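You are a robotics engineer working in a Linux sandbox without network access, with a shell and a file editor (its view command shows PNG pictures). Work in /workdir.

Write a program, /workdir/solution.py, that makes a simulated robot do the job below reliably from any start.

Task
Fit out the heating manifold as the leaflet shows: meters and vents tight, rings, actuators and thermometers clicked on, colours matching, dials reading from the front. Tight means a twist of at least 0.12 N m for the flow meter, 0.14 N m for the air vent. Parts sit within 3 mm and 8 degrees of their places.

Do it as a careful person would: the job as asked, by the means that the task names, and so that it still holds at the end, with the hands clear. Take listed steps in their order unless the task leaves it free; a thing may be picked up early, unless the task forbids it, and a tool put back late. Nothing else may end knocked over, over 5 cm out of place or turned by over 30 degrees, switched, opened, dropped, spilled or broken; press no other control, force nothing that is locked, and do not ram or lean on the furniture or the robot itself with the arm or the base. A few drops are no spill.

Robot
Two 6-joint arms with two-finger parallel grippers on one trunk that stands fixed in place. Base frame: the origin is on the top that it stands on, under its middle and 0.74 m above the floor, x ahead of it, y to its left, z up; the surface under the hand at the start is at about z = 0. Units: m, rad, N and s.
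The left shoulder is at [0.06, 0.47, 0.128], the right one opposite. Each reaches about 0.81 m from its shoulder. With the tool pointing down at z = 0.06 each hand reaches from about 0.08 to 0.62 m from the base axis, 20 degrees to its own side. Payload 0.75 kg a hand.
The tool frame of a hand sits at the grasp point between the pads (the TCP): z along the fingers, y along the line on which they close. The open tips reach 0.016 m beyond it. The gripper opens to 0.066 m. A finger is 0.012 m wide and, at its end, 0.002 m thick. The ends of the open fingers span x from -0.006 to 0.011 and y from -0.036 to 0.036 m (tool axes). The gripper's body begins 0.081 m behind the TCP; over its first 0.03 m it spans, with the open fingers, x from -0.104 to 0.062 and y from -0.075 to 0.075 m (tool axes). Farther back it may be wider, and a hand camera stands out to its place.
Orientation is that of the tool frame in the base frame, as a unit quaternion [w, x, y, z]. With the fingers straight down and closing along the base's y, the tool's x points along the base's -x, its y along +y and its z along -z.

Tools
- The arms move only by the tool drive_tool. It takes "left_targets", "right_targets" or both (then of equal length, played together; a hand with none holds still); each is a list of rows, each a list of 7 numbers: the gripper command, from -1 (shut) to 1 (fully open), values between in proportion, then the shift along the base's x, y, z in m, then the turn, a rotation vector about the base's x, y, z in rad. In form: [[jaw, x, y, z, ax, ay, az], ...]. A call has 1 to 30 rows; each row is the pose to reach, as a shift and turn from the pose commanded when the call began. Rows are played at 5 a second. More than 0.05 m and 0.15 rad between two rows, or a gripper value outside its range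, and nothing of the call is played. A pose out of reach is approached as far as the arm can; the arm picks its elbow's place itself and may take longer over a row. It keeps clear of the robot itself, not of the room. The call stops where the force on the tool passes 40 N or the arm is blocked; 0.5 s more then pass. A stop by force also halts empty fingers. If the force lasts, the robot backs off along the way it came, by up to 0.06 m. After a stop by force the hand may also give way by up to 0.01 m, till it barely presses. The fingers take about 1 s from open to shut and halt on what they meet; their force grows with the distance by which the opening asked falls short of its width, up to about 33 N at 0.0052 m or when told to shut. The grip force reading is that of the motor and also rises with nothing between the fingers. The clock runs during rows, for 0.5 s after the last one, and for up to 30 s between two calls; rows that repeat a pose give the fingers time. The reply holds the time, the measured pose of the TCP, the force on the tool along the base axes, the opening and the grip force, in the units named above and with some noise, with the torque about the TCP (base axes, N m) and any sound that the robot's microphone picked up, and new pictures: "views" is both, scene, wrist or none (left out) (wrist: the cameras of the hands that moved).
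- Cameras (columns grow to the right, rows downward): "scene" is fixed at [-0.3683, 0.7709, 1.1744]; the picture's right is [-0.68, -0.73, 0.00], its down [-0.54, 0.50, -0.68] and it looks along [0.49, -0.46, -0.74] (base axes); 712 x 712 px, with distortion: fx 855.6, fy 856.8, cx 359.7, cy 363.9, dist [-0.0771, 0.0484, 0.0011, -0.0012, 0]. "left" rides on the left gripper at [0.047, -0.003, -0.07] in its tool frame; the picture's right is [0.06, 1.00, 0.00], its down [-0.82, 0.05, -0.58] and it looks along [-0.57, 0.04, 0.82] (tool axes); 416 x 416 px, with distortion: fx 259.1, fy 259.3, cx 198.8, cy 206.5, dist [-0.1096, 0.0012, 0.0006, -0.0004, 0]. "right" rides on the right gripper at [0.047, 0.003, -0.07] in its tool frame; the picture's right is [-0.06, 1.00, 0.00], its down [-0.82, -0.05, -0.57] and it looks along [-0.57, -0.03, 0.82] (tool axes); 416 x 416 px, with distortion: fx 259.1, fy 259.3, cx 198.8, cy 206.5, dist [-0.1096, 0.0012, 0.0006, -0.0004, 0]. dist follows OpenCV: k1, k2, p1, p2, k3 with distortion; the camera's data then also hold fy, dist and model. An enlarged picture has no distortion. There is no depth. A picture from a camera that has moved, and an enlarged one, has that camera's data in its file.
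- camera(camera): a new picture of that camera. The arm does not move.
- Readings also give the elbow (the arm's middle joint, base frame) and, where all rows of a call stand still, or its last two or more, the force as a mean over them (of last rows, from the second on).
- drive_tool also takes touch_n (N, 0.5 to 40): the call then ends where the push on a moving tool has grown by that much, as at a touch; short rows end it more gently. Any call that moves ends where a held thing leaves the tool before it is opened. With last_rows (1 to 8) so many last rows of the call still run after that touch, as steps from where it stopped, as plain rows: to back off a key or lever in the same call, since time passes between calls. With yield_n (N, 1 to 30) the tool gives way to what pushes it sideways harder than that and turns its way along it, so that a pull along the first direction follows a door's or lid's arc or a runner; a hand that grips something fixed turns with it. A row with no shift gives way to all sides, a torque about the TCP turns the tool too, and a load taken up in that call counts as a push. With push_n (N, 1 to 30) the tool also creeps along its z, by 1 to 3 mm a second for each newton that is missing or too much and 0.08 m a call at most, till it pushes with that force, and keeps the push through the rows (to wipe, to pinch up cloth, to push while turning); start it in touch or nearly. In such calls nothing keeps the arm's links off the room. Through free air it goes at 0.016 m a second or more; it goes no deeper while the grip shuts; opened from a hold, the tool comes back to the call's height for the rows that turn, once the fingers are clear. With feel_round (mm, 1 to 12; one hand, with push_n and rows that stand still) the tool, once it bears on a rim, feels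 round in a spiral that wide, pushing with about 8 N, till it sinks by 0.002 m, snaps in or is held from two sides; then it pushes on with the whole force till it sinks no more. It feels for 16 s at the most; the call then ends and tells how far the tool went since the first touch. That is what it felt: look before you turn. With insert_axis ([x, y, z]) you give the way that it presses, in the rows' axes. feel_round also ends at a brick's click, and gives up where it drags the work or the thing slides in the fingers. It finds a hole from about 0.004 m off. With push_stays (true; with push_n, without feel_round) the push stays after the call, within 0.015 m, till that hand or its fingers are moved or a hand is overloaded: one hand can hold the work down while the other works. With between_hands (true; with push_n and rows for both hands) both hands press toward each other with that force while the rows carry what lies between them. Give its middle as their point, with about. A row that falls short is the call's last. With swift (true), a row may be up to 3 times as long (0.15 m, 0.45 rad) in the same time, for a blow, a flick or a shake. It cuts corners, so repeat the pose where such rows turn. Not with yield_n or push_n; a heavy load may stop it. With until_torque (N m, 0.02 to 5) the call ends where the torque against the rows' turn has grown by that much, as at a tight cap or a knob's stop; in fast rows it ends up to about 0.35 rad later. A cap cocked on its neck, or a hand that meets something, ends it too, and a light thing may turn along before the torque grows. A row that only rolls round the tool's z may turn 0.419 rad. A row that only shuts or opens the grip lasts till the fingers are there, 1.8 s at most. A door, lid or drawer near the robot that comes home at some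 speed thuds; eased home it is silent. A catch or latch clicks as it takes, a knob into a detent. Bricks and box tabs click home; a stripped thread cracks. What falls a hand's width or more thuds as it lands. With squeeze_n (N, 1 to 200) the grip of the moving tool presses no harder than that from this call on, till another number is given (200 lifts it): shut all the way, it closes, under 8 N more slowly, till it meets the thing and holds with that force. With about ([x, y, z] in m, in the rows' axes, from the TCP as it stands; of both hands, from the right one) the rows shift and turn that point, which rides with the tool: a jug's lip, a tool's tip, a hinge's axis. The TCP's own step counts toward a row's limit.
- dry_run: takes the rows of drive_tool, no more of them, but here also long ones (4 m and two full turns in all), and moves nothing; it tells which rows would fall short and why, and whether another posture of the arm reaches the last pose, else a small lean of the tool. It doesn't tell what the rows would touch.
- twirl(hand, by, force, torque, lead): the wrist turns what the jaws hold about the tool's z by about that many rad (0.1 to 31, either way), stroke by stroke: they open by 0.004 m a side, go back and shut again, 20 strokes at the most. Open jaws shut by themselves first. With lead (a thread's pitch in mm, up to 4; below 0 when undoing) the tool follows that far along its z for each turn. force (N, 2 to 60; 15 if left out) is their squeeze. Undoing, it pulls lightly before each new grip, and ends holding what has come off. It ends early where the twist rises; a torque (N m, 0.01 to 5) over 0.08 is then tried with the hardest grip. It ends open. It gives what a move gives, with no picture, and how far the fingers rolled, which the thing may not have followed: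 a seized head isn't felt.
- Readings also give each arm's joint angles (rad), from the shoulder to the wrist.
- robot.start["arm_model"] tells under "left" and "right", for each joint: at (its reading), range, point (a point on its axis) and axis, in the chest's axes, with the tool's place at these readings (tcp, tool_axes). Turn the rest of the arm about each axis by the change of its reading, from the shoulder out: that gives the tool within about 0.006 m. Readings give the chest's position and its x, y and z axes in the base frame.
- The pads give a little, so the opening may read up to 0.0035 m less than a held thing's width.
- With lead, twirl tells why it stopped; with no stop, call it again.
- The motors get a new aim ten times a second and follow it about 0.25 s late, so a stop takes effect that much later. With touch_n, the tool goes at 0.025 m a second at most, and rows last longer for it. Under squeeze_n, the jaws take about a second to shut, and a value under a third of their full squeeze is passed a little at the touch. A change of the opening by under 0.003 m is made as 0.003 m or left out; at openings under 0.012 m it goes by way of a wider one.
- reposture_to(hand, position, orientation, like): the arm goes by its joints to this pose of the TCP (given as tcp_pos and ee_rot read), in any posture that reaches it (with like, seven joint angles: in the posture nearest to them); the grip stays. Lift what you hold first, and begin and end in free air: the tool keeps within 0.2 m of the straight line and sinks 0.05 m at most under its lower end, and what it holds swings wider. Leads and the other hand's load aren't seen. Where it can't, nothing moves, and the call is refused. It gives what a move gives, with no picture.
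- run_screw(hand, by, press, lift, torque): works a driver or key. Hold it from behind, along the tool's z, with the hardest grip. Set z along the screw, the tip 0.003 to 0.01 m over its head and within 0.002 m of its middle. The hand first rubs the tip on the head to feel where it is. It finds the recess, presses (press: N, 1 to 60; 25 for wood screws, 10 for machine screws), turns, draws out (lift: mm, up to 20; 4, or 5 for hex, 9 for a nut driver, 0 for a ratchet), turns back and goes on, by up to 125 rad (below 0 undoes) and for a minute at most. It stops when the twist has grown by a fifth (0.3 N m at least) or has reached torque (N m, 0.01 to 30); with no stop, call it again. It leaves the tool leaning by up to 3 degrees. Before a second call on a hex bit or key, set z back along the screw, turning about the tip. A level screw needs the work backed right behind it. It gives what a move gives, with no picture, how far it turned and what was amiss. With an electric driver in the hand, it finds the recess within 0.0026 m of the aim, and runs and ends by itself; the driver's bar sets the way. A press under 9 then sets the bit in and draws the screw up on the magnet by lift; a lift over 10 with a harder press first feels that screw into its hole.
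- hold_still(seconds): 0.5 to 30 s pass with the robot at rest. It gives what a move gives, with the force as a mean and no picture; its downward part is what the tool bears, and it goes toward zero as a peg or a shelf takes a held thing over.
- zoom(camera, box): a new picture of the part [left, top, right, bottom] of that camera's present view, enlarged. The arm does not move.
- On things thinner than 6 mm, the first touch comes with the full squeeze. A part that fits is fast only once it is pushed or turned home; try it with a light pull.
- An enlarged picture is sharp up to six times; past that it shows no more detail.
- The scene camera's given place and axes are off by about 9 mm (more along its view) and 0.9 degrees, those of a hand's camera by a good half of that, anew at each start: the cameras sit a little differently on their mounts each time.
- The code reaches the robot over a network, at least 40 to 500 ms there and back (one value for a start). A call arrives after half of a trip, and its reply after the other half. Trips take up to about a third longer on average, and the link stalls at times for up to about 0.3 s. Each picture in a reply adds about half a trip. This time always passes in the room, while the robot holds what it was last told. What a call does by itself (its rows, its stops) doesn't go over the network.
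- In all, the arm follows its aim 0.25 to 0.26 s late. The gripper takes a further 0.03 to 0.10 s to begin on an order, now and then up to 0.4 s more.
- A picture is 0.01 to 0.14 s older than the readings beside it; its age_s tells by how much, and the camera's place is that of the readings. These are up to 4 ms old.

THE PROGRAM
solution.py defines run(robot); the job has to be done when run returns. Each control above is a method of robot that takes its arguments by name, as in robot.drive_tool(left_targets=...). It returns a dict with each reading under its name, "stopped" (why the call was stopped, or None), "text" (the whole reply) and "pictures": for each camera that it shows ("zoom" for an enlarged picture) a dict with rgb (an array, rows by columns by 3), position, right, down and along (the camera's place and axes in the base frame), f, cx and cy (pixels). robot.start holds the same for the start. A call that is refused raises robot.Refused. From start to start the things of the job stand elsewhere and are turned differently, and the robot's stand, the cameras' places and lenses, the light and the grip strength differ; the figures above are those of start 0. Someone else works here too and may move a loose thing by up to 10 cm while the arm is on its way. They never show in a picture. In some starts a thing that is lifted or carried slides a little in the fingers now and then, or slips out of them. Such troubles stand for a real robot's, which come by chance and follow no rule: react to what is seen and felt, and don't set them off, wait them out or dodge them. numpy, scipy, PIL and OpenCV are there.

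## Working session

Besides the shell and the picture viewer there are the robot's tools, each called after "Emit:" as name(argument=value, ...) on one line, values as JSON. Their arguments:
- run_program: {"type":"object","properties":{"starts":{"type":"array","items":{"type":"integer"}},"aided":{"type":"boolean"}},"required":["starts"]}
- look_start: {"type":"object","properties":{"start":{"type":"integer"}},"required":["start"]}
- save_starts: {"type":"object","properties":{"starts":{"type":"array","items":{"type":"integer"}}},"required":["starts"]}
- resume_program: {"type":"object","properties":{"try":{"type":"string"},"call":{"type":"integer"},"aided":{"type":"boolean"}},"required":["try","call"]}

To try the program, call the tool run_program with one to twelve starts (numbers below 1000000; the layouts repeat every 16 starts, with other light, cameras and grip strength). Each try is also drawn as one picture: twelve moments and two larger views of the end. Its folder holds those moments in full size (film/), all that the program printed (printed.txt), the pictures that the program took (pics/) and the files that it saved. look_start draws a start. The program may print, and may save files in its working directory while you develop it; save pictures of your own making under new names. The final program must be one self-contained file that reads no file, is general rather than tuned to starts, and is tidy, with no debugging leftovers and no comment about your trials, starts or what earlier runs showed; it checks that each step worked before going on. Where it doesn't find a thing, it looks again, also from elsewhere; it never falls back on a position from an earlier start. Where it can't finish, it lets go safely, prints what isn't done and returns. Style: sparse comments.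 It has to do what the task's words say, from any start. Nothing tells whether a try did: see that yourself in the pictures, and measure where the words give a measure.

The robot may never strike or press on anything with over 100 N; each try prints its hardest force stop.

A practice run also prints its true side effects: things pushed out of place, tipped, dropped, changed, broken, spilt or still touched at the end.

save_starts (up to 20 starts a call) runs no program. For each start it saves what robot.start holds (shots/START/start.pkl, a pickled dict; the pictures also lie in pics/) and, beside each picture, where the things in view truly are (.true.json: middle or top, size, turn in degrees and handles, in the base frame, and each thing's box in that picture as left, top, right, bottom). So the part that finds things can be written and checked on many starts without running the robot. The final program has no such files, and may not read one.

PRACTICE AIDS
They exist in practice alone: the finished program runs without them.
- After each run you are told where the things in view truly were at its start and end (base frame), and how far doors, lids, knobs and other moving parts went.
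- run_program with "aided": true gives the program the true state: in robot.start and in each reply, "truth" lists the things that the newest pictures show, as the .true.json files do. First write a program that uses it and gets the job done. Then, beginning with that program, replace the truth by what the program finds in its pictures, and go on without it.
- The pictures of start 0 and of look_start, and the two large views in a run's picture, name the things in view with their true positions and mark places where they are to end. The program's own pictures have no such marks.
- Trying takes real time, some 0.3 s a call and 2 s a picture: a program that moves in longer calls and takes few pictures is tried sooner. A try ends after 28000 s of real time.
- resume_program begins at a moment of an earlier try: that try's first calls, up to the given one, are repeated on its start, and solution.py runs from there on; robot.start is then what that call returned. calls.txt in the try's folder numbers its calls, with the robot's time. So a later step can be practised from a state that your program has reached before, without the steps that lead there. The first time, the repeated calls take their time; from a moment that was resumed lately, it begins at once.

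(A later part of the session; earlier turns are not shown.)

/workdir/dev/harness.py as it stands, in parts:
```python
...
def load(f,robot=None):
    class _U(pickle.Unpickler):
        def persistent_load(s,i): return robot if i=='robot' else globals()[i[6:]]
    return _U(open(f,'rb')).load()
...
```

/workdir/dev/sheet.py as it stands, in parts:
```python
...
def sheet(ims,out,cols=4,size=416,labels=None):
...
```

```bash
cd /workdir; cat src/c_models.py src/d_arm.py
```

```text
# ---------------------------------------------------------------- the things (sizes in mm)

ROW = 42.5
STATIONS = (82.5, 27.5, -27.5, -82.5)
WELL_Y, VENT_Y = 140, -138
ROOMS = ("yellow", "green", "orange", "purple")


def manifold_solids(rooms=ROOMS):
    """Origin on the table between the bars; x towards the supply bar, y towards the ball valves."""
    solids = [box("plate", -97.5, 77.5, -179.8, 210.2, 0, 4)]
    for y, colour in zip(STATIONS, rooms):
        solids += [
            box(colour, -94.3, -76.6, y - 22.9, y + 22.9, 4, 4.2),
            Lathe("brass", [(12.1, 58), (12.1, 69.3), (11.3, 70.1), (0, 70.1)], (ROW, y)),
            prism("brass", polygon(16.3, 6, (-ROW, y)), 58, 61),
            Lathe("brass", [(12.9, 61), (12.9, 72.3), (11.4, 73.8), (5, 73.8), (5, 78), (1.5, 79),
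                            (1.5, 84), (0, 84)], (-ROW, y))]
        solids += [prism("brass", polygon(10.2, 6, (x, y)), 8.5, 25) for x in (-ROW, ROW)]
    for x, colour in ((-ROW, "blue"), (ROW, "red")):
        section = [(x + a * u, 41.5 + b * v) for a in (-1, 1) for b in (-1, 1)
                   for u, v in ((17.5, 14.5), (15.5, 16.5))]
        solids += [
            prism("steel", section, -159, 164, False, (0, 2, 1)),
            Lathe("brass", [(11.4, 58), (11.4, 69.2), (10.6, 70), (0, 70)], (x, VENT_Y)),
            Lathe("brass", [(8.6, 58), (8.6, 81.8), (8, 82.4), (0, 82.4)], (x, WELL_Y)),
            box(colour, x - 19.3, x + 19.3, 181.6, 192.9, 65.5, 70.9),
            prism("brass", polygon(14.2, 6, (x, 42.3)), -167.7, -159, order=(0, 2, 1)),
            prism("brass", polygon(14.6, 8, (x, 42.3)), 164, 204.8, order=(0, 2, 1))]
        solids += [box("black", x - 19.3, x + 19.3, y - 7, y + 7, 4, 25) for y in (-111.2, 113)]
    return solids


TRAY = [box("tray", -55, 55, -105, 105, 0, 28)]
TRAY_TOP = 28 * MM
SLOTS = [np.array([x, 53 * (k - 1.5), 0]) * MM for x in (-30, 30) for k in range(4)]
EASEL = [prism("plate", [(0, 2), (3, 1), (151, 257), (148, 258)], -210, 210, order=(0, 2, 1)),
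         box("plate", 0, 192, -210, 210, 0, 2)]
EASEL_BULK = [prism("other", [(-3, 0), (148, 260), (195, 0)], -212, 212, False, (0, 2, 1))]
TRUNK = [prism("other", polygon(60, 12), 0, 110, False), prism("other", polygon(34, 8), 110, 900, False)]
ARM_BASE = [prism("other", polygon(108, 8, phase=np.pi / 8), 0, 14, False),
            prism("other", polygon(68, 12), 14, 175, False)]


class Kind:
    """A sort of part, upright on its origin.

    grip is the height of the fingertips and width their distance. Its mark is the stuff by which it is
    spotted and that stuff's height. stem is how deep it stands in the tray, and tilts are the ways in which
    it can rest on the table. rim, entered and seat are the heights of its origin on the manifold where it
    meets its place, where it stops sliding in, and where it ends. A push fit is pressed with the fingers
    at the distance press.
    """

    def __init__(self, name, solids, count, mark, tilts, height, grip, width, rim, entered, seat, stem=0, press=0):
        self.name, self.solids, self.count, self.tilts = name, solids, count, np.radians(tilts)
        self.stuff, self.mark = STUFF.index(mark[0]), mark[1] * MM
        self.height, self.grip, self.width = height * MM, grip * MM, width * MM
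        self.rim, self.entered, self.seat = rim * MM, entered * MM, seat * MM
        self.stem, self.press = stem * MM, press * MM
        self.threaded, self.dial = bool(stem and not press), bool(stem and press)
        self.corners = np.concatenate([solid.corners for solid in solids])
        self.radius = np.hypot(self.height, self.width) / 2

    def resting(self, R, level=0.0):
        """The height of its origin when it rests on a level, turned that way."""
        return level - (self.corners @ R[2]).min()


def hoop(outer, inner, bore, radius, low, high):
    return [Lathe(outer, [(bore, low), (radius, low), (radius, high), (bore, high)]),
            Lathe(inner, [(bore, high), (bore, low)])]


METER = Kind("flow meter", [
    Lathe("bronze", [(0, 0), (7.5, 0), (7.5, 10)]),
    Lathe("black", [(7.5, 10), (12.3, 10), (12.3, 23.8), (6.8, 23.8)]),
    Lathe("glass", [(6.8, 23.8), (6.8, 62), (4.8, 64), (0, 64)])],
    4, ("black", 19), (0, 94), height=64, grip=14, width=25, rim=70, entered=66, seat=60, stem=10)
VENT = Kind("air vent", [
    Lathe("bronze", [(0, 0), (7, 0), (7, 10), (11.3, 10), (11.3, 15), (13.6, 15.5), (13.6, 49.7), (13.2, 50.7),
                     (4.1, 50.7)]),
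    Lathe("black", [(4.1, 50.7), (4.1, 58), (0, 58)])],
    2, ("bronze", 36), (0, 90), height=58, grip=30, width=28, rim=70, entered=64, seat=60, stem=10)
COLLAR = Kind("lock collar", hoop("red", "wine", 7.8, 12.2, 0.7, 11.5),
              4, ("red", 8), (0, 90), height=12, grip=3, width=25, rim=124, entered=84, seat=84)
RING = Kind("adapter ring", hoop("grey", "black", 13.45, 17.6, 1, 10.9),
            4, ("grey", 9), (0, 90), height=12, grip=3, width=35, rim=74, entered=64, seat=62, press=29)
ACTUATORS = {colour: Kind(colour + " actuator", [
    Lathe("white", [(18.5, 0), (21, 0), (21, 42)]), Lathe("black", [(18.5, 0), (18.5, 8), (0, 8)]),
    Lathe(colour, [(21, 42), (21, 46.6), (17.5, 50), (8, 50)]), Lathe("white", [(8, 50), (8, 51.6), (0, 51.6)])],
    1, (colour, 47), (0, 90, 180), height=52, grip=28, width=42, rim=74, entered=68, seat=66, press=24)
    for colour in ROOMS}
THERMOMETERS = {colour: Kind(colour + " thermometer", [
    Lathe("steel", [(0, 0), (3, 0), (3, 21)]), Lathe("dial", [(17.3, 33.8), (0, 33.8)]),
    Lathe(colour, [(3, 21), (19.4, 21), (19.4, 32.8), (18.4, 33.8), (17.3, 33.8)])],
    1, (colour, 28), (52, 90, 180), height=34, grip=24, width=39, rim=82.4, entered=74, seat=61.4, stem=21, press=32)
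    for colour in ("red", "blue")}
KINDS = [METER, VENT, COLLAR, RING, *ACTUATORS.values(), *THERMOMETERS.values()]


def finger_solids(side):
    """One finger in the tool's axes, measured from its tip's inner face."""
    tip = [(8.7, 0, 16.9), (-1.5, 0, 16.8), (-27.4, 7.15, -55), (18.5, 6.4, -36), (18.9, 24.5, -36),
           (-20.6, 24.5, -36)]
    knuckle = [(x, y, z) for y in (5, 34) for x, z in ((19, -35), (27, -42), (31, -54), (31, -75), (-30, -75),
                                                        (-29, -55))]
    return [Hull("black", np.array(tip) * (1, side, 1)), Hull("black", np.array(knuckle) * (1, side, 1), False)]


TIP = 16.5 * MM
FINGERS = {side: finger_solids(side) for side in (-1, 1)}
FINGER_SKIN = np.concatenate([skin(solid, spacing * MM) for solid, spacing in zip(
    FINGERS[1] + [box("black", -6, 11, 0, 3, 8, 16.5)], (9, 12, 6))])
PALM_SKIN = np.concatenate([skin(box("black", -104, 62, -75, 75, -86, -81), 13 * MM),
                            skin(box("black", -104, 62, -75, 75, -150, -110), 45 * MM),
                            skin(box("black", 30, 62, -20, 20, -81, -62), 14 * MM)])


def hand_skin(opening):
    finger = FINGER_SKIN + EY * opening / 2
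    return np.r_[finger, finger * (1, -1, 1), PALM_SKIN]


# ---------------------------------------------------------------- the arms

JOINTS = (0, 1, 3, 4, 5, 6)
OPEN = 0.066
# Prior of the calibration: joint offsets, camera mount (shift, turn), base (shift, turn).
CALIBRATION = np.r_[0.015, 0.012, 0.015, 0.055, 0.04, 0.055, [0.005] * 3, [0.007] * 3,
                    0.012, 0.012, 0.005, 0.004, 0.004, 0.008]
BAND = np.array([0.0042, 0.002, 0.003, 0.0015, 0.001, 0.005])
STIFFNESS = np.array([60, 265, 227, 20, 70, 20])
READING_NOISE = np.r_[[0.00025] * 3, [0.0012] * 3]


class Mishap(Exception):
    """Something did not go as planned; the step has to look again."""


def floats(values):
    return [float(v) for v in values]


def about(point, v):
    R = rot(v)
    return Pose(point - R @ point, R)


class Chain:
    """Kinematics of one arm as its motors see it."""

    def __init__(self, model, chest):
        self.axes, self.points, whole = [], [], Pose(chest)
        for j in JOINTS:
            axis, point = np.array(model["axis"][j]), np.array(model["point"][j])
            self.axes.append(whole.R @ unit(axis))
            self.points.append(whole(point))
            whole = whole * about(point, -unit(axis) * model["at"][j])
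        self.tool = whole * Pose(model["tcp"], np.array(model["tool_axes"]).T)
        self.tool.R = rot(rotvec(self.tool.R))
        self.limits = np.array([model["range"][j] for j in JOINTS])
        self.shoulder, self.elbow, self.wrist = self.points[1], self.points[2], self.points[4]
        self.upper, self.fore = norm(self.elbow - self.shoulder), norm(self.wrist - self.elbow)
        self.wrist_in_tool = self.tool.inv()(self.wrist)

    def forward(self, q):
        """The tool's pose, and each joint's axis and a point on it."""
        whole, axes, points = Pose(), [], []
        for axis, point, angle in zip(self.axes, self.points, q):
            axes.append(whole.R @ axis)
            points.append(whole(point))
            whole = whole * about(point, axis * angle)
        return whole * self.tool, np.array(axes), np.array(points)

    def pose(self, q):
        return self.forward(q)[0]

    def jacobian(self, q, point=None):
        tool, axes, points = self.forward(q)
        return np.r_[np.cross(axes, (tool.p if point is None else point) - points).T, axes.T]

    def inverse(self, pose, polish=2):
        """Elbow-up joint angles for a pose, and how far the wrist is from full stretch."""
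        def elevation(v):
            return np.arctan2(v[2], v[0])

        to = pose(self.wrist_in_tool) - self.shoulder
        slack = self.upper + self.fore - norm(to)
        span = np.clip(norm(to), 0.05, self.upper + self.fore - 1e-4)
        upper = np.arctan2(to[2], np.hypot(*to[:2])) + np.arccos(
            (self.upper ** 2 + span ** 2 - self.fore ** 2) / (2 * self.upper * span))
        bend = np.arccos((span ** 2 - self.upper ** 2 - self.fore ** 2) / (2 * self.upper * self.fore))
        q = np.zeros(6)
        q[0] = np.arctan2(to[1], to[0]) * self.axes[0][2]
        q[1] = elevation(self.elbow - self.shoulder) - upper
        q[2] = wrap(elevation(self.wrist - self.elbow) - (upper - bend) - q[1])
        rest = self.pose(q).R.T @ pose.R
        roll, pitch = self.tool.R.T @ self.axes[3], self.tool.R.T @ self.axes[4]
        frame = np.c_[roll, pitch, np.cross(roll, pitch)]
        q[3:] = Rotation.from_matrix(frame.T @ rest @ frame).as_euler("XYX")
        q[5] *= np.sign(self.axes[3] @ self.axes[5])
        for _ in range(polish if slack > 0.002 else 0):
            q += np.linalg.lstsq(self.jacobian(q), pose.minus(self.pose(q)), rcond=1e-3)[0]
        return q, slack


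class Arm:
    """An arm that learns from its camera where its hand truly is, and allows for its joints' friction."""

    def __init__(self, robot, name):
        self.robot, self.name = robot, name
        self.chain = Chain(robot.start["arm_model"][name], robot.start["chest position"])
        self.error, self.error_covariance = np.zeros(18), np.diag(CALIBRATION ** 2)
        self.sightings = []
        self.lean = np.zeros(6)
        self.jaw = 1.0
        self.held = self.hold = None
        self.target = None
        self.sounds = ""
        self.read(robot.start)
        self.aim = self.reading.R
        self.mount = self.reading.inv() * View(robot.start["pictures"][name]).given

    def read(self, reply):
        w, x, y, z = reply[self.name + "_ee_rot"]
        self.reading = Pose(reply[self.name + "_tcp_pos"], Rotation.from_quat([x, y, z, w]).as_matrix())
        self.q = self.chain.inverse(self.reading)[0]
        self.width = reply[self.name + "_gripper_width"]
        self.force = np.array(reply[self.name + "_ft_force"])
        self.torque = np.array(reply[self.name + "_ft_torque"])
        self.sounds += str(reply.get("heard") or "")

    # ---- where the hand truly is

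    def base(self):
        return Pose(self.error[12:15]) * about(self.chain.shoulder, self.error[15:])

    def true_pose(self, q):
        return self.base() * self.chain.pose(q + self.error[:6])

    @property
    def pose(self):
        return self.true_pose(self.q)

    @property
    def true_mount(self):
        return self.mount.moved(self.error[6:9], self.error[9:12])

    def joints_for(self, pose, polish=2):
        q, slack = self.chain.inverse(self.base().inv() * pose, polish)
        return q - self.error[:6], slack

    def allows(self, q):
        inside = np.all((q > self.chain.limits[:, 0] + 0.05) & (q < self.chain.limits[:, 1] - 0.05))
        return inside and abs(q[3]) < 1.5 and q[4] > 0.25

    def reaches(self, pose, spare=0.007):
        q, slack = self.joints_for(pose, 0)
        return slack > spare and self.allows(q)

    def within_reach(self, pose):
        """The pose, with the fingers swung outwards as far as the arm needs to get there."""
        shoulder = self.base()(self.chain.shoulder)
        sideways = unit(np.cross(pose.p - shoulder, EZ))
        for angle in np.arange(0, 1.0, 0.01):
            swung = pose.moved(0, sideways * angle)
            if norm(swung(self.chain.wrist_in_tool) - shoulder) < self.chain.upper + self.chain.fore - 0.006:
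                break
        return swung

    def camera_model(self, q):
        """The camera's pose and its derivative by the calibration; for q None, in the tool's frame."""
        slope = np.zeros((6, 18))
        if q is None:
            slope[:, 6:12] = np.eye(6)
            return self.true_mount, slope
        tool = self.true_pose(q)
        camera = tool * self.true_mount
        slope[:, :6] = self.chain.jacobian(q + self.error[:6], self.base().inv()(camera.p))
        slope[:, 6:12] = np.kron(np.eye(2), tool.R)
        slope[:, 12:] = np.eye(6)
        slope[:3, 15:] = np.cross(np.eye(3), camera.p - self.chain.shoulder).T
        return camera, slope

    def calibrate(self, q, camera, covariance):
        self.sightings.append((q, camera, np.linalg.inv(covariance)))
        if len(self.sightings) > 50:
            del self.sightings[20]
        for _ in range(4 if len(self.sightings) < 12 else 1):
            normal = np.diag(CALIBRATION ** -2)
            pull = -normal @ self.error
            for q, seen, information in self.sightings:
                expected, slope = self.camera_model(q)
                miss = seen.minus(expected)
                weight = information / (1 + (miss @ information @ miss / 40 if len(self.sightings) > 8 else 0))
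                normal = normal + slope.T @ weight @ slope
                pull = pull + slope.T @ weight @ miss
            self.error_covariance = np.linalg.inv(normal)
            self.error = self.error + self.error_covariance @ pull

    def fingers(self, tool=None):
        tool = self.pose if tool is None else tool
        return [(FINGERS[side], tool * Pose(side * EY * self.width / 2)) for side in (-1, 1)]

    def look(self):
        """A picture, taken again if the hand had not come to rest."""
        for _ in range(3):
            reply = self.robot.camera(camera=self.name)
            self.sounds += str(reply.get("heard") or "")
            view = View(reply["pictures"][self.name])
            before, self.reading = self.reading, view.given * self.mount.inv()
            if norm(self.reading.minus(before) / READING_NOISE) < 2.5:
                break
        view.q = self.q = self.chain.inverse(self.reading)[0]
        view.pose = self.camera_model(view.q)[0]
        return view

    def sight(self, view, bodies, chosen, on_hand=False):
        """Fits bodies of known place, learns from it, and returns how they lie against their believed place."""
        q = None if on_hand else view.q
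        view.pose, slope = self.camera_model(q)
        noise = np.diag(READING_NOISE ** 2) * (0.2 if on_hand else 1)
        prior = slope @ self.error_covariance @ slope.T + 9 * noise
        fit = Fit(view, bodies, chosen, view.pose.p, np.linalg.cholesky(prior).T)
        spread = np.sqrt(np.trace(prior[:3, :3])) / 0.15 + np.sqrt(np.trace(prior[3:, 3:]))
        if spread > 0.03:
            fit.search((12, 8, 4) if spread > 0.06 else (5,), 4000 if spread > 0.06 else 600)
        fit.refine((4, 3, 2, 1.5) if spread > 0.03 else (3, 1.5, 1.5))
        seen = fit.motion().inv() * view.pose
        good = fit.count > (40 if on_hand else 90) and fit.share > 0.5
        if good:
            information = np.linalg.inv(fit.covariance) - 0.999 * np.eye(6)
            unbiased = np.linalg.solve(information, np.linalg.solve(fit.covariance, fit.x))
            covariance = fit.freedom.T @ np.linalg.inv(information) @ fit.freedom
            self.calibrate(q, fit.motion(unbiased).inv() * view.pose, 3 * covariance + noise)
        view.pose = self.camera_model(view.q)[0]
        return view.pose * seen.inv() if good else None

    # ---- moving

    def lag(self, q, lean):
        """How far the joints' aim lies beyond where they come to rest."""
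        _, axes, points = self.chain.forward(q)
        lever = np.cross(axes, points[5] - points)[:, 2]
        return lean * (BAND + np.abs(lever) * (0, 0.018, 0.012, 0, 0, 0)) + lever * (0, 0.035, 0.03, 0, 0, 0)

    def present_aim(self):
        """The joints' aim: known from the last move if the hand bears on something, else from where it rests."""
        return self.q + self.lag(self.q, self.lean) if self.target is None else self.target

    def send(self, rows, **options):
        rows = [[self.jaw] + floats(row) for row in rows]
        reply = self.robot.drive_tool(**{self.name + "_targets": rows}, **options)
        self.read(reply)
        stopped = reply["stopped"] or ""
        last = re.search(r"in row (\d+)", stopped)
        if "measured one" in stopped or "feel_round" in options:
            self.aim, self.target, self.lean = self.reading.R, self.q, np.zeros(6)
        else:
            self.aim = rot(rows[min(int(last[1]), len(rows)) - 1 if last else -1][4:]) @ self.aim
            self.target = None if stopped else self.target
        return stopped

    def play(self, aims, jaw=None, bearing=False, **options):
        """Sends the rows for a list of joint aims."""
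        self.jaw = self.jaw if jaw is None else float(np.clip(2 * jaw / OPEN - 1, -1, 1))
        miss = rotvec(self.aim @ self.chain.pose(aims[0]).R.T)
        offset = np.r_[0, 0, 0, np.linalg.lstsq(self.chain.jacobian(aims[0])[3:, 3:], miss, rcond=0.05)[0]]
        poses = [self.chain.pose(aims[0] + offset)]
        for before, q in zip(aims, aims[1:]):
            step = self.chain.pose(q + offset).minus(poses[-1])
            count = int(max(norm(step[:3]) / 0.047, norm(step[3:]) / 0.14)) + 1
            poses += [self.chain.pose(between + offset) for between in np.linspace(before, q, count + 1)[1:]]
        self.target, stopped = aims[-1] if bearing else None, ""
        while len(poses) > 1 and not stopped:
            rows = []
            for pose in poses[1:31]:
                row = pose.minus(poses[0])
                if rows and norm(row[3:]) > 2.6:
                    break
                rows.append(row)
            poses = poses[len(rows):]
            stopped = self.send(rows, **options)
        if stopped and not bearing:
            raise Mishap(stopped)

    def roll(self, to):
        """Turns the last joint alone."""
        by = self.q[5] - to
        count = int(abs(by) / 0.41) + 1
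        self.lean[5] = -np.sign(by)
        if self.target is not None:
            self.target = self.target - by * np.eye(6)[5]
        self.send([np.r_[0, 0, 0, self.aim[:, 2] * by * (k + 1) / count] for k in range(count)])

    def anchor(self):
        """Tells the arm outright where it is, so that the way in which the tool is aimed is known."""
        aim = self.chain.pose(self.q + self.lag(self.q, 0))
        x, y, z, w = Rotation.from_matrix(aim.R).as_quat()
        self.read(self.robot.reposture_to(hand=self.name, position=floats(aim.p), orientation=floats([w, x, y, z]),
                                          like=floats(np.insert(self.q, 2, 0))))
        self.aim, self.target, self.lean = aim.R, None, np.zeros(6)

    def way(self, corners, start=None, step=0.01):
        """Joint angles along a way from corner to corner (true poses) that bends round the shoulder."""
        way, centre = [self.q if start is None else start], self.chain.shoulder * (1, 1, 0)
        for corner in corners:
            first, last = way[-1], self.joints_for(self.within_reach(corner))[0]
            begin = self.true_pose(first)
            a, b = begin.p - centre, corner.p - centre
            turn = wrap(heading(b) - heading(a))
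            b, axis = rot(-EZ * turn) @ b, rot(-EZ * turn) @ corner.axis
            count = int(max(norm(corner.p - begin.p), abs(last[5] - first[5]) / 10, norm(axis - begin.axis) / 3) / step)
            for t in np.arange(1, count + 1) / (count + 1):
                bent = Pose(a + t * (b - a), rot(t * swing(begin.axis, axis)) @ begin.R)
                q = self.joints_for(self.within_reach(Pose(centre, rot(EZ * t * turn)) * bent), 0)[0]
                q[5] = first[5] + t * (last[5] - first[5])
                way.append(q)
            way.append(last)
        return np.array(way)

    def follow(self, corners, speed=0.04, **options):
        """Goes along the corners at so many metres a row, easing out at the end."""
        way = self.way(corners)
        steps = [self.chain.pose(b).minus(self.chain.pose(a)) for a, b in zip(way, way[1:])]
        cost = np.r_[0, np.cumsum([max(norm(s[:3]) / speed, norm(s[3:]) / 0.125, 1e-6) for s in steps])]
        marks, rate = [cost[-1]], min(0.004 / speed, 0.5)
        while marks[-1] > 1e-9:
            marks.append(max(marks[-1] - min(rate, 0.35 + 0.5 * marks[-1]), 0))
            rate = min(2 * rate, 1)
        stops = np.array([np.interp(marks[::-1], cost, way[:, j]) for j in range(6)]).T
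        aims = [self.present_aim()]
        for before, q in zip(stops, stops[1:]):
            self.lean = np.clip(self.lean + (q - before) / 0.001, -1, 1)
            aims.append(q + self.lag(q, self.lean))
        self.play(aims, **options)

    def nudge(self, goal):
        """A short move in which each joint that has to turn is taken through its dead band."""
        aims = [self.present_aim()]
        wanted = self.joints_for(goal)[0] - self.q
        turns = np.abs(wanted) > (0.0005, 0.0006, 0.0007, 0.0015, 0.0015, 0.006)
        wanted, self.lean = wanted * turns, np.where(turns, np.sign(wanted), self.lean)
        step = self.chain.jacobian(self.q) @ wanted
        count = int(max(norm(step[:3]) / 0.006, norm(step[3:]) / 0.05)) + 1
        aims += [q + self.lag(q, self.lean) for q in np.linspace(self.q, self.q + wanted, count + 1)[1:]]
        self.play(aims + aims[-1:])

    def settle(self, goal, tolerance, point=(0, 0, TIP), tries=4):
        """Nudges until a point that rides with the tool is where the goal puts it; returns the miss."""
        goal = self.within_reach(goal)
        for left in range(tries, -1, -1):
            miss = norm((goal(point) - self.pose(point)) * (1, 1, 0.6))
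            if not left or miss < tolerance and norm(goal.minus(self.pose)[3:]) < 0.02:
                return miss
            self.nudge(goal)

    def bear(self, goal, force=0.0, **options):
        """Aims at a pose near by and bears straight down there, whatever holds the hand back."""
        q = self.joints_for(goal)[0]
        loaded = q - force * self.chain.jacobian(q)[2] / STIFFNESS
        first = self.present_aim()
        self.lean = np.clip((loaded - self.q) / 0.005, -1, 1)
        last = loaded + self.lag(q, self.lean)
        count = int(norm(self.chain.pose(last).p - self.chain.pose(first).p) / 0.006) + 1
        self.play([*np.linspace(first, last, count + 1), last], bearing=True, **options)

    def feel(self):
        """Feels round for the hole that the held thing has missed."""
        self.send([np.zeros(6)] * 5, push_n=6, feel_round=3.5, insert_axis=[0, 0, -1])

    def grip(self, opening, **options):
        self.play([self.present_aim()] * 2, opening, self.target is not None, **options)


def hand_pose(p, yaw, tilt=0.0):
    """Fingers down; yaw is the way the camera looks, and tilt swings the fingers that way."""
    return Pose(p, rot(EZ * yaw) @ rot(-EY * tilt) @ DOWN)
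```

```bash
cd /workdir; ls old/src_ctx2; cat old/src_ctx2/f_job.py; cat dev/harness.py build.py dev/common.py dev/devutil.py dev/sheet.py dev/pics.py
```

```text
a_geom.py
b_fit.py
c_models.py
d_arm.py
f_job.py


class Job:
    def __init__(self, robot):
        self.robot = robot
        self.arms = {name: Arm(robot, name) for name in ("left", "right")}
        self.manifold = None
        self.solids = manifold_solids()

    def find_manifold(self, view):
        view.blocked = ndimage.binary_dilation(ndimage.binary_opening(view.rgb.max(2) < 55, iterations=5), iterations=3)
        fits = []
        for y in (-0.1, 0.05, 0.2, 0.35):
            pose = Pose([0.32, y, 0])
            fit = Fit(view, [(self.solids, pose)], [0], pose.p, freedom([0.06, 0.06, 0], [0, 0, 0.2]), 4)
            pose = fit.search((12, 8, 5), 4000).motion() * pose
            fit = Fit(view, [(self.solids, pose)], [0], pose.p, freedom(0.01, [0.015, 0.015, 0.03]))
            fits.append((fit.search((4,), 400).refine().count, fit.motion() * pose))
        count, pose = max(fits, key=lambda fit: fit[0])
        self.manifold = Pose(view.on_level(view.project(pose.p), 0), rot(EZ * pose.yaw))
        return count

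    def travel(self, arm, goal, height=0.21):
        def raised(pose):
            return arm.within_reach(Pose([*pose.p[:2], max(pose.p[2], height)], pose.R))
        return arm.follow([raised(arm.pose), raised(goal), goal])

    def learn(self, arm):
        side = np.sign(arm.chain.shoulder[1])
        target = self.manifold([-0.02, 0.06 * side, 0.04])
        out = target - arm.chain.shoulder
        heading = np.arctan2(out[1], out[0])
        for k, (turn, tilt, distance) in enumerate([(0, 0, 0.34), (0.7, -0.1, 0.3), (1.3, -0.35, 0.28), (0, 0.3, 0.36),
                                                    (-0.7, -0.2, 0.28), (-1.3, -0.35, 0.28), (0, -0.3, 0.26)]):
            pose = hand_pose(target, heading + turn, tilt)
            pose.p -= pose.R @ arm.mount([0, -0.25 * distance, distance])
            pose.p[2] = max(pose.p[2], 0.17)
            flat = (pose.p - arm.chain.shoulder) * (1, 1, 0)
            while not arm.reaches(pose, 0.02) and norm(flat) > 0.3:
                pose.p -= 0.01 * unit(flat)
                flat -= 0.01 * unit(flat)
            arm.follow([pose])
            arm.rest()
            view = arm.look()
            if k < 2:
                arm.sight(view, arm.fingers(Pose()), [0, 1], True)
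            before = view.pose
            seen = arm.sight(view, [(self.solids, self.manifold)] + arm.fingers(), [0])
            print(arm.name, k, 'miss', P6(arm.pose.minus(pose)), None if seen is None else P6(before.minus(seen.inv() * view.pose)))

    def park(self, arm):
        side = np.sign(arm.chain.shoulder[1])
        self.travel(arm, hand_pose(arm.chain.shoulder * (1, 1, 0) + (0.27, 0.03 * side, 0.25), 0.1 * side))
import os, sys, io, traceback, copyreg
class Rec:
    """Records every call; keeps pictures as png."""
    def __init__(s,robot,n0=0):
        s._r=robot; s.start=robot.start; s.Refused=robot.Refused; s.n=n0; s.calls=[]; s.t=robot.start.get('t',0); s.truth=robot.start.get('truth'); s.npic=0
    def __getattr__(s,name):
        if name.startswith('_'): raise AttributeError(name)
        def call(**kw):
            s.n+=1
            try: r=getattr(s._r,name)(**kw)
            except s.Refused as e:
                s.calls.append((s.n,name,kw,('refused',str(e)))); print('   REFUSED',name,e); raise
            s.t=r.get('t',s.t)
            if r.get('truth'): s.truth=r['truth']
            s.calls.append((s.n,name,kw,pack(r))); s.last=r
            for p in (r.get('pictures') or {}).values(): p['call']=s.n; s.npic+=1
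            if r.get('stopped') and VERB: print(f'   [{s.n}] stopped:',r['stopped'])
            for l in r['text'].splitlines():
                if 'heard' in l.lower(): print(f'   [{s.n}]',l[:200])
            return r
        return call
VERB=True
def pack(r):
    r=dict(r)
    if r.get('pictures'):
        r['pictures']={k:{**p,'rgb':cv2.imencode('.png',np.asarray(p['rgb']),[cv2.IMWRITE_PNG_COMPRESSION,1])[1]} for k,p in r['pictures'].items()}
    return r
def unpack(r):
    r=dict(r)
    if r.get('pictures'): r['pictures']={k:{**p,'rgb':cv2.imdecode(p['rgb'],1)} for k,p in r['pictures'].items()}
    return r
class _P(pickle.Pickler):
    def persistent_id(s,o):
        if isinstance(o,Rec) or type(o).__name__=='Replay': return 'robot'
        if isinstance(o,type) and globals().get(o.__name__) is o: return 'class:'+o.__name__
        return None
def dump(o,f):
    with open(f,'wb') as h: _P(h).dump(o)
def load(f,robot=None):
    class _U(pickle.Unpickler):
        def persistent_load(s,i): return robot if i=='robot' else globals()[i[6:]]
    return _U(open(f,'rb')).load()
def checkpoint(job,tag=''):
    r=job.robot
    for a in job.arms.values(): a.reply={k:v for k,v in a.reply.items() if k not in('pictures','arm_model')}
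    dump(job,f'ck_{r.n}.pkl'); print(f'== checkpoint {r.n} {tag} t={r.t:.0f}')
_vinit=View.__init__
def _v2(s,p): _vinit(s,p); s.call=p.get('call',0)
View.__init__=_v2
def devrun(robot,main,ck=None):
    r=Rec(robot,int(ck.split('_')[-1][:-4]) if ck else 0); t=time.time()
    try: main(r,load(ck,r)) if ck else main(r)
    except Exception: traceback.print_exc(file=sys.stdout)
    finally:
        pickle.dump((pack(robot.start),r.calls),open('calls.pkl','wb'))
        print(f'calls {r.n} pics {r.npic} sim {r.t:.0f}s real {time.time()-t:.0f}s cpu {time.process_time():.0f}s')
def P6(d): return np.round(d*U,1)
def mm(p): return np.round(np.asarray(p)*1000,1)
#!/usr/bin/env python
"""build.py [exp/foo.py] : dev build;  build.py --final : plain concatenation"""
import sys,glob
src=''.join(open(f).read() for f in sorted(glob.glob('/workdir/src/[a-z]_*.py')))
if '--final' not in sys.argv:
    src+='\n\n'+open('/workdir/dev/sheet.py').read().split("if __name__")[0]+open('/workdir/dev/devutil.py').read()+'\n'+open('/workdir/dev/harness.py').read()
    for f in sys.argv[1:]: src+='\n\n'+open(f).read()
compile(src,'solution.py','exec')
open('/workdir/solution.py','w').write(src); print(len(src.splitlines()),'lines')
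import sys,pickle,json,glob,time; sys.path.insert(0,'/workdir/dev')
for _f in sorted(glob.glob('/workdir/src/[a-y]_*.py')): exec(compile(open(_f).read(),_f,'exec'))
from sheet import sheet
exec(open('/workdir/dev/devutil.py').read())
def loadpic(base):
    p=json.load(open(base+'.json')); p['rgb']=cv2.imread(base+'.png')[:,:,::-1].copy(); return p
exec(open('/workdir/dev/harness.py').read())
def loadcalls(run):
    st,calls=pickle.load(open(f'/workdir/runs/{run}/calls.pkl','rb')); return unpack(st),calls
import pickle, time
np.set_printoptions(suppress=True,linewidth=170,precision=3)
U=np.array([1e3,1e3,1e3,57.3,57.3,57.3])
def drawfit(f,scale=2,im=None):
    v=f.view
    if im is None: im=cv2.resize(v.rgb,None,fx=scale,fy=scale,interpolation=cv2.INTER_CUBIC)
    if not hasattr(f,'edges'): return im
    for p,h in zip(v.project(f.motion()(f.edges.rest)),f.hits):
        cv2.circle(im,tuple(np.round(((p+0.5)*scale-0.5)*16).astype(int).tolist()),14,(0,255,0) if h else (255,0,255),-1,cv2.LINE_AA,4)
    return im
def darkmask(v): v.blocked=ndimage.binary_dilation(ndimage.binary_opening(v.rgb.max(2)<55,iterations=5),iterations=3)
def readpose(st,h):
    q=st[h+'_ee_rot']; return Pose(st[h+'_tcp_pos'],Rotation.from_quat(list(q[1:])+[q[0]]).as_matrix())
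import cv2,numpy as np,pickle,sys
def sheet(ims,out,cols=4,size=416,labels=None):
    o=[]
    for k,i in enumerate(ims):
        i=np.ascontiguousarray(i[:,:,::-1])
        if i.shape[0]!=size or i.shape[1]!=size:
            s=size/max(i.shape[:2]); j=cv2.resize(i,None,fx=s,fy=s,interpolation=cv2.INTER_AREA if s<1 else cv2.INTER_CUBIC)
            i=np.zeros((size,size,3),np.uint8); i[:j.shape[0],:j.shape[1]]=j[:size,:size]
        cv2.putText(i,str(labels[k] if labels else k),(3,14),0,0.5,(0,255,255),1); o.append(i)
    o+=[o[0]*0]*(-len(o)%cols)
    cv2.imwrite(out,np.vstack([np.hstack(o[k:k+cols]) for k in range(0,len(o),cols)]))
if __name__=='__main__':
    log=pickle.load(open(sys.argv[1]+'/log.pkl','rb'))
    idx=list(eval(sys.argv[2])) if len(sys.argv)>2 else range(len(log))
    sheet([log[i]['pic']['rgb'] for i in idx],'v/a.png',int(sys.argv[3]) if len(sys.argv)>3 else 4,int(sys.argv[4]) if len(sys.argv)>4 else 416,[f"{i} {log[i]['tag']}" for i in idx])
import sys,glob,cv2,os; sys.path.insert(0,'/workdir/dev')
from sheet import sheet
fs=sorted(glob.glob(f'/workdir/runs/{sys.argv[1]}*/pics/*.png')); fs=eval('fs'+sys.argv[2]) if len(sys.argv)>2 else fs
sheet([cv2.imread(f)[:,:,::-1] for f in fs],'/workdir/v/a.png',int(sys.argv[3]) if len(sys.argv)>3 else 4,int(sys.argv[4]) if len(sys.argv)>4 else 400,[os.path.basename(f)[:-4] for f in fs])
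```

```bash
cd /workdir; cat exp/lib1.py; cat exp/e12.py; ls runs; ls shots/0 shots/0/pics
```

```text
class Thing:
    def __init__(s,kind,pose): s.kind,s.pose=kind,pose
OV=[]
def ov(f,tag):
    im=drawfit(f,1.5); cv2.putText(im,f'{getattr(f.view,"call",0)} {tag} {f.count} {f.share:.2f}',(3,40),0,0.7,(255,255,0),2); OV.append(im)
def saveov(): 
    if OV: sheet(OV,'ov.png',4,416)
def bodies(job,a,skip=None):
    return [(job.solids,job.manifold),(TRAY,job.tray)]+[(t.kind.solids,t.pose) for t in job.things if t is not skip]+a.fingers()
def refit(job,a,t,shift,turn=0,search=False,v=None,tag=''):
    v=v or a.look()
    f=Fit(v,[(t.kind.solids,t.pose)]+bodies(job,a,t),[0],t.pose([0,0,t.kind.grip]),freedom(shift,[turn,turn,0]),2.5)
    if search: f.search((8,4),800)
    f.refine((4,2.5,1.5,1.5)); t.pose=f.motion()*t.pose; ov(f,tag); print('   refit',tag,f.count,round(f.share,2),P6(f.x@f.freedom)); return v
def st(a,tag=''):
    print(f'[{a.robot.n}] {tag} p',mm(a.pose.p),'tilt',(swing(-EZ,a.pose.axis)*57.3).round(1)[:2],'q5',a.q[5].round(2),'w',mm(a.width),'grip',a.reply[a.name+'_finger_force'],'F',a.force,'T',a.reply[a.name+'_ft_torque'])
def szoom(job,p,r=45,tag=''):
    uv=job.scene.project(p); z=job.robot.zoom(camera='scene',box=[int(uv[0]-r),int(uv[1]-r),int(uv[0]+r),int(uv[1]+r)])['pictures']['zoom']['rgb'].copy()
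    cv2.putText(z,f'{job.robot.n} {tag}',(3,60),0,1,(255,255,0),2); OV.append(z)
def setup0(job):
    L,R=job.arms['left'],job.arms['right']
    job.tray=Pose([.3474,.4602,0],rot(EZ*np.radians(12.2))); T=job.things=[]
    for k in range(4): T.append(Thing(METER,job.tray*Pose([.03,.053*(k-1.5),.018])))
    for k,(kind,z) in enumerate([(THERMOMETERS['blue'],.007),(THERMOMETERS['red'],.007),(VENT,.018),(VENT,.018)]): T.append(Thing(kind,job.tray*Pose([-.03,.053*(k-1.5),z])))
    for p in([.21,.491],[.506,.5],[.073,.188],[.163,.338]): T.append(Thing(COLLAR,Pose(L.base()([*p,0])*(1,1,0))))
    for p in([.129,-.108],[.177,-.246],[.328,-.179],[.25,-.255]): T.append(Thing(RING,Pose(R.base()([*p,0])*(1,1,0))))
    for c,p in(('green',[.405,-.174]),('orange',[.446,-.318]),('purple',[.47,-.181])): T.append(Thing(ACTUATORS[c],Pose(R.base()([*p,0])*(1,1,0))))
    s=View(pickle.load(open('/workdir/shots/0/start.pkl','rb'))['pictures']['scene']); darkmask(s)
    f=Fit(s,[(job.solids,job.manifold)],[0],job.manifold.p,freedom(0.01,[0.015,0.015,0.03])).search((4,),400).refine(); s.pose=f.motion().inv()*s.pose; job.scene=s
def pick(job,a,t,yaw,squeeze=200,tilt=0):
    k=t.kind
    def at(z): 
        g=hand_pose(t.pose([0,0,z]),yaw,tilt); g.p-=g.axis*TIP; return g
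    a.jaw=2*(k.width+0.016)/OPEN-1
    job.travel(a,at(k.height+0.025),0.15); a.rest(); refit(job,a,t,[.004,.004,.001],search=True,tag='hover')
    a.follow([at(k.grip+0.016)]); a.settle(at(k.grip+0.016),tolerance=.001); st(a,'pre'); a.rest(); refit(job,a,t,[.002,.002,.001],tag='pre')
    a.follow([at(k.grip)],0.01); print('   miss',P6(a.pose.minus(at(k.grip)))); a.settle(at(k.grip),tolerance=.0007); print('   miss',P6(a.pose.minus(at(k.grip))))
    a.grip(squeeze_n=squeeze); st(a,'shut'); hold=a.pose.inv()*t.pose
    a.follow([a.pose.moved(EZ*0.035)],0.015); st(a,'lifted'); a.rest()
    t.pose=a.pose*hold; refit(job,a,t,.002,.002,tag="held"); t.hold=a.pose.inv()*t.pose
    print('   hold',mm(t.hold([0,0,k.grip])),(swing(-EZ,t.hold.axis)*57.3).round(1))
def tool_for(t,base,yaw,tilt=0):
    g=hand_pose([0,0,0],yaw,tilt); g=g.moved(0,swing((g*t.hold).axis,EZ)); g.p+=base-(g*t.hold).p; return g
def sight(job,a,t=None):
    a.rest(); v=a.look()
    if t: t.pose=a.pose*t.hold
    b=v.pose; d=a.sight(v,bodies(job,a),[0]); print('   sight',None if d is None else mm(d(a.pose.p)-a.pose.p))
    if t:
        t.pose=a.pose*t.hold; refit(job,a,t,.001,.002,v=v,tag='held'); t.hold=a.pose.inv()*t.pose; print('   hold',mm(t.hold([0,0,t.kind.grip])),(swing(-EZ,t.hold.axis)*57.3).round(1))
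    return d or Pose()
def text(r): print('   |',' | '.join(l for l in r['text'].splitlines() if not l.startswith(('left_','right_','chest','t:'))))
def roll(a,to,rate=0.4,sink=0.0,**kw):
    n=int(abs(to-a.q[5])/rate)+1; q0=a.q+a.lag(a.q,a.lean); ax=a.chain.pose(q0).axis; by=a.q[5]-to
    rows=[[a.jaw]+floats(ax*sink*k/n)+floats(ax*by*k/n) for k in range(1,n+1)]
    for i in range(0,n,30):
        base=np.array(rows[i-1]) if i else np.zeros(7); base[0]=0
        a.read(a.robot.drive_tool(**{a.name+'_targets':[floats(np.array(x)-base) for x in rows[i:i+30]]},**kw))
        if a.reply['stopped']: break
    return a.reply
def profile(a,t,site,step,n,limit=30):
    out=[]
    for k in range(n):
        a.send([np.r_[0,0,-step,0,0,0]]*2); out.append(f'{((a.pose*t.hold).p-site)[2]*1000:.1f}:{a.force[2]:.0f}')
        if a.force[2]>limit or a.reply['stopped']: break
    print('   z:F',' '.join(out)); return k+1
def pulltest(job,a,t,site,sq=2,by=.014):
    g=a.pose; a.grip(squeeze_n=sq); a.send([np.r_[0,0,by*k/4,0,0,0] for k in (1,2,3,4,4)]); st(a,'pull'); print('   rose',mm(a.pose.p-g.p)); a.lean=np.array([0,-1,-1,0,0,0.]); a.rest()
    t.pose=Pose(site+EZ*.004); refit(job,a,t,[.001,.001,.006],search=True,tag='pull'); print('   part at',mm(t.pose.p-site))
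    if t.pose.p[2]-site[2]<.003: a.grip(t.kind.width+.01); a.follow([g],0.004); a.settle(g,tolerance=.001)
    else: t.hold=a.pose.inv()*t.pose
    a.grip(squeeze_n=200)
def profile2(a,t,site,step,n,limit=30):
    out=[]
    for k in range(n):
        a.send([np.r_[0,0,-step,0,0,0]]*2); out.append(f'{((a.pose*t.hold).p-site)[2]*1000:.1f}:{a.force[2]:.0f}')
        if a.reply.get('heard'): out.append('<'+a.reply['heard']+'>'); break
        if a.force[2]>limit or a.reply['stopped']: break
    print('   z:F',' '.join(out)); return k+1
def rel(a,t,site,tag): st(a,tag); print('   base-site',mm((a.pose*t.hold).p-site),'t',a.robot.t)
def unload(a): a.send([np.zeros(6)]*6,push_n=1)
def above(job,a,t,site,clear,yaw,h=.17):
    job.travel(a,tool_for(t,site+EZ*(clear+.015),yaw),h); d=sight(job,a,t); site=d(site)
    g=tool_for(t,site+EZ*clear,yaw); a.follow([g],0.01); a.settle(g,t.hold.p,.0006); rel(a,t,site,'above'); return site
def leave(job,a,t,site):
    a.grip(t.kind.width+.014); a.follow([a.pose.moved(EZ*.02)]); a.rest(); t.pose=Pose(site); refit(job,a,t,[.001,.001,.004],search=True,tag='left'); print('   left at',mm(t.pose.p-site))
    a.follow([a.pose.moved(EZ*.05)])
def main(r,job):
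    try:
        a=job.arms['right']; t=job.things[18]
        top=t.pose([0,0,.0516]); a.jaw=-1
        def tipat(p,yaw):
            g=hand_pose(p,yaw); g.p-=g.R@[.0036,0,TIP]; return g
        job.travel(a,tipat(top+EZ*.012,0.9),.18); a.follow([tipat(top+EZ*.003,0.9)],.01); st(a,'above'); print(mm(a.pose([.0036,0,TIP])-top))
        a.follow([tipat(top-EZ*.002,0.9)],.005,touch_n=5); st(a,'touch'); print(mm(a.pose([.0036,0,TIP])-top))
        out=[]
        for k in range(30):
            a.send([np.r_[0,0,-.002,0,0,0]]*2); out.append(f'{mm(a.pose([.0036,0,TIP])-top)}:{a.force[2]:.0f}')
            if a.reply.get('heard') or a.reply['stopped'] or a.force[2]>38: break
        print(' '.join(out)); st(a,'pressed'); unload(a); st(a,'unloaded'); a.lean=np.zeros(6)
        a.follow([a.pose.moved(EZ*.02)],jaw=1); a.rest(); p=t.pose.p.copy(); refit(job,a,t,[.001,.001,.003],tag='pressed'); a.follow([a.pose.moved(EZ*.04)])
        t=job.things[7]; pick(job,a,t,1.4,squeeze=18)
        site=job.manifold([.0425,-.138,.060])
        head=np.arctan2(*(site-a.chain.shoulder)[1::-1]); yaw=head-2.6
        job.travel(a,tool_for(t,site+EZ*.03,yaw),.21); d=sight(job,a,t); site=d(site)
        g=tool_for(t,site+EZ*.013,yaw); a.follow([g],0.01); a.settle(g,t.hold.p,.0007); rel(a,t,site,'above'); checkpoint(job,'vent above')
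        a.follow([tool_for(t,site+EZ*.004,yaw)],.004,touch_n=5); rel(a,t,site,'touch')
        if (a.pose*t.hold).p[2]-site[2]>.008: a.send([np.zeros(6)]*5,push_n=6,feel_round=3); rel(a,t,site,'felt'); text(a.reply); unload(a); rel(a,t,site,'unloaded')
        for k in range(6):
            tq=[]
            for to in (0.9,-0.9,-2.7):
                a.roll(to); tq.append((a.reply['right_ft_torque'][2],mm((a.pose*t.hold).p-site)[2]))
            print('stroke',k,tq,a.force)
            a.grip(.038); 
            if tq[-1][0]>0.28: break
            a.roll(2.7); a.rest(); t.pose=Pose(site+EZ*.003); refit(job,a,t,[.001,.001,.003],tag='stroke')
            g=hand_pose(t.pose.p+EZ*(.032+TIP),a.pose.yaw-np.pi); a.settle(g,tolerance=.001); a.grip(); t.hold=a.pose.inv()*t.pose
        leave(job,a,t,site); job.park(a); checkpoint(job,'vent done')
    finally: saveov()
def run(robot): devrun(robot,main,'/workdir/runs/017_start0/ck_466.pkl')
002_start13
003_start13
004_start13
005_start13
005_start15
005_start8
006_start0
007_start0
008_start0
009_start0
010_start0
011_start0
012_start0
013_start0
014_start0
015_start0
016_start0
017_start0
018_start0
shots/0:
pics
start.pkl

shots/0/pics:
000_left.json
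000_left.png
000_left.true.json
000_right.json
000_right.png
000_right.true.json
000_scene.json
000_scene.png
000_scene.true.json
```

View /workdir/start0/pics/000_scene.png

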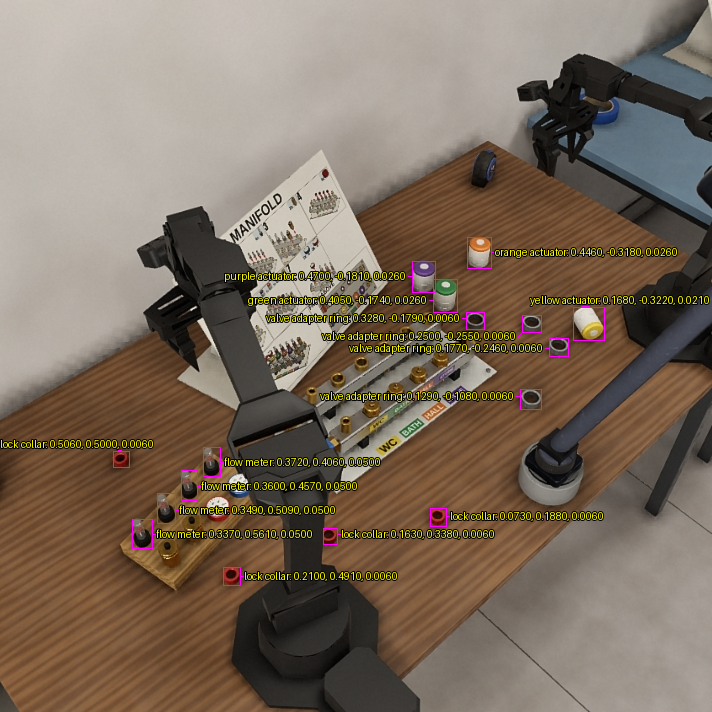

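```bash
cd /workdir; python - <<'E'
import sys; sys.path.insert(0,'dev')
from sheet import sheet
import cv2
sheet([cv2.imread(f'shots/{k}/pics/000_scene.png')[:,:,::-1] for k in range(16)],'v/a.png',4,480)
E
python -c "
import json
d=json.load(open('/workdir/shots/3/pics/000_scene.true.json'))
print(json.dumps(d)[:1500])"; cat dev/t18.py | head -30; cat dev/t17.py
```

```text
{"time_s": 0.0, "things": [{"name": "lock collar", "centre": [0.449, 0.44, 0.006], "size": [0.025, 0.025, 0.012], "yaw": 16.0, "tilt": 0, "foot_top_z": [0.0, 0.012], "box": [306, 236, 317, 246]}, {"name": "lock collar", "centre": [0.188, 0.312, 0.006], "size": [0.025, 0.025, 0.012], "yaw": -124.0, "tilt": 0, "foot_top_z": [0.0, 0.012], "box": [233, 312, 247, 325]}, {"name": "lock collar", "centre": [0.364, 0.141, 0.006], "size": [0.025, 0.025, 0.012], "yaw": 166.0, "tilt": 0, "foot_top_z": [0.0, 0.012], "box": [360, 320, 372, 332]}, {"name": "lock collar", "centre": [0.23, 0.525, 0.006], "size": [0.025, 0.025, 0.012], "yaw": 46.0, "tilt": 0, "foot_top_z": [0.0, 0.012], "box": [200, 255, 212, 266]}, {"name": "flow meter", "centre": [0.335, 0.449, 0.05], "size": [0.025, 0.025, 0.064], "yaw": -85.0, "tilt": 0, "foot_top_z": [0.018, 0.082], "box": [259, 226, 271, 253]}, {"name": "valve adapter ring", "centre": [0.082, -0.102, 0.006], "size": [0.035, 0.035, 0.012], "yaw": -140.0, "tilt": 0, "foot_top_z": [0.0, 0.012], "box": [309, 477, 332, 502]}, {"name": "yellow actuator", "centre": [0.076, -0.321, 0.026], "size": [0.042, 0.042, 0.052], "yaw": -108.0, "tilt": 0, "foot_top_z": [0.0, 0.052], "box": [399, 572, 434, 619]}, {"name": "flow meter", "centre": [0.34, 0.396, 0.05], "size": [0.025, 0.025, 0.064], "yaw": -85.0, "tilt": 0, "foot_top_z": [0.018, 0.082], "box": [274, 236, 287, 264]}, {"name": "valve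 adapter ring", "centre": [0.188, -0.259, 0.006], "size": [0.035, 0.035, 0.012]
exec(open('/workdir/dev/common.py').read()); exec(open('/workdir/exp/lib1.py').read()); exec(open('/workdir/dev/fitgen2.py').read())
job=load('runs/017_start0/ck_466.pkl')
def views(run,hand,ns,kind,z0):
    st,calls=loadcalls(run); a=job.arms[hand]; out=[]
    for n,name,kw,r in calls:
        if isinstance(r,dict) and hand+'_gripper_width' in r: a.width=r[hand+'_gripper_width']
        if n in ns:
            v=View(unpack(r)['pictures'][hand]); a.q=a.chain.inverse(v.given*a.mount.inv())[0]; v.pose=a.camera_model(a.q)[0]
            held=a.width<kind.width+.002
            p=Pose(a.pose([0,0,TIP-0]) - EZ*kind.grip) if held else Pose([*a.pose.p[:2],z0])
            f=Fit(v,[(kind.solids,p)]+a.fingers(),[0],p.p,freedom([.004,.004,.001]),2.5).search((8,4),800).refine((4,2.5,1.5,1.5)); p=f.motion()*p
            v.pose=p.inv()*v.pose; v.fingers=[(s,p.inv()*q) for s,q in a.fingers()]; out.append(v); print(n,held,f.count,round(f.share,2))
    return out
st,calls=loadcalls('013_start0'); print([n for n,name,kw,r in calls if name=='camera'])
V=views('016_start0','right',(290,293,298),RING,0)
b=lambda q:[Lathe("grey",[(q['ri'],0),(q['ro'],0),(q['ro'],q['h']-q['c']),(q['ro']-q['c'],q['h']),(q['ri'],q['h'])]),Lathe("black",[(q['ri'],q['h']),(q['ri'],q['l']),(q['ri']+1.2,0.01)])]
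q,M,ims=fitparams(V,Pose(),b,dict(ri=13.4,ro=17.5,h=11.5,c=.5,l=1),('c',),camsig=(.001,.0005),msig=(2,2,1,1e-4,1e-4,1e-4))
ns=[n for n,name,kw,r in calls if name=='camera'][:3]
V=views('013_start0','left',ns,COLLAR,0)
b=lambda q:[Lathe("red",[(q['ri'],0),(q['ro'],0),(q['ro'],q['h']-q['c']),(q['ro']-q['c'],q['h']),(q['ri'],q['h'])]),Lathe("wine",[(q['ri'],q['h']),(q['ri'],q['l']),(q['ri']+1.2,0.01)])]
q,M,i2=fitparams(V,Pose(),b,dict(ri=7.5,ro=12.2,h=12,c=.4,l=1),('c',),camsig=(.001,.0005),msig=(2,2,1,1e-4,1e-4,1e-4)); ims+=i2
V=views('018_start0','right',[n for n,name,kw,r in loadcalls('018_start0')[1] if name=='camera'][1:4],VENT,0)+views('017_start0','left',(464,),VENT,0)
b=lambda q:[Lathe("bronze",[(0,0),(7,0),(7,10),(11.3,10),(11.3,q['z1']-.5),(q['r'],q['z1']),(q['r'],q['h']-1),(q['rt'],q['h']),(q['rc'],q['h'])]),Lathe("black",[(q['rc'],q['h']),(q['rc'],q['hc']),(0,q['hc'])])]
q,M,i2=fitparams(V,Pose(),b,dict(z1=15.2,r=13.6,h=50.5,rt=13.4,rc=4.2,hc=58),(),camsig=(.001,.0005),msig=(2,2,.3,1e-4,1e-4,1e-4)); ims+=i2
sheet(ims,'v/a.png',5,380)
exec(open('/workdir/dev/common.py').read())
st,calls=loadcalls('006_start0'); calls=calls+loadcalls('007_start0')[1]
class R: start=st
for h in ('left','right'):
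    a=Arm(R,h); cmd=a.reading; E=[];T=[];L=[];D=[]; q0=a.q
    for n,name,kw,r in calls:
        if h+'_targets' in kw:
            row=np.array(kw[h+'_targets'][-1]); cmd=cmd.moved(row[1:4],row[4:])
            a.read(r); qc=a.chain.inverse(cmd)[0]; J=a.chain.jacobian(a.q)
            E.append(qc-a.q); T.append(J.T@np.r_[a.force,r[h+'_ft_torque']]); _,ax,pt=a.chain.forward(a.q); L.append(np.cross(ax,pt[5]-pt)[:,2]); D.append(a.q-q0); q0=a.q
    E,T,L,D=map(np.array,(E,T,L,D))
    for j in range(6):
        A=np.c_[T[:,j],L[:,j],np.ones(len(T))]; c=np.linalg.lstsq(A,E[:,j],rcond=None)[0]
        big=np.abs(D[:,j])>0.006
        print(h,j,'k',round(-1/c[0],1),'sag',c[1].round(3),'c',(c[2]*1000).round(1),'sd e',(E[:,j].std()*1000).round(1),'res',((E[:,j]-A@c).std()*1000).round(1),'tau+',np.percentile(T[big&(D[:,j]>0),j],[20,50,80]).round(2),'tau-',np.percentile(T[big&(D[:,j]<0),j],[20,50,80]).round(2))
```

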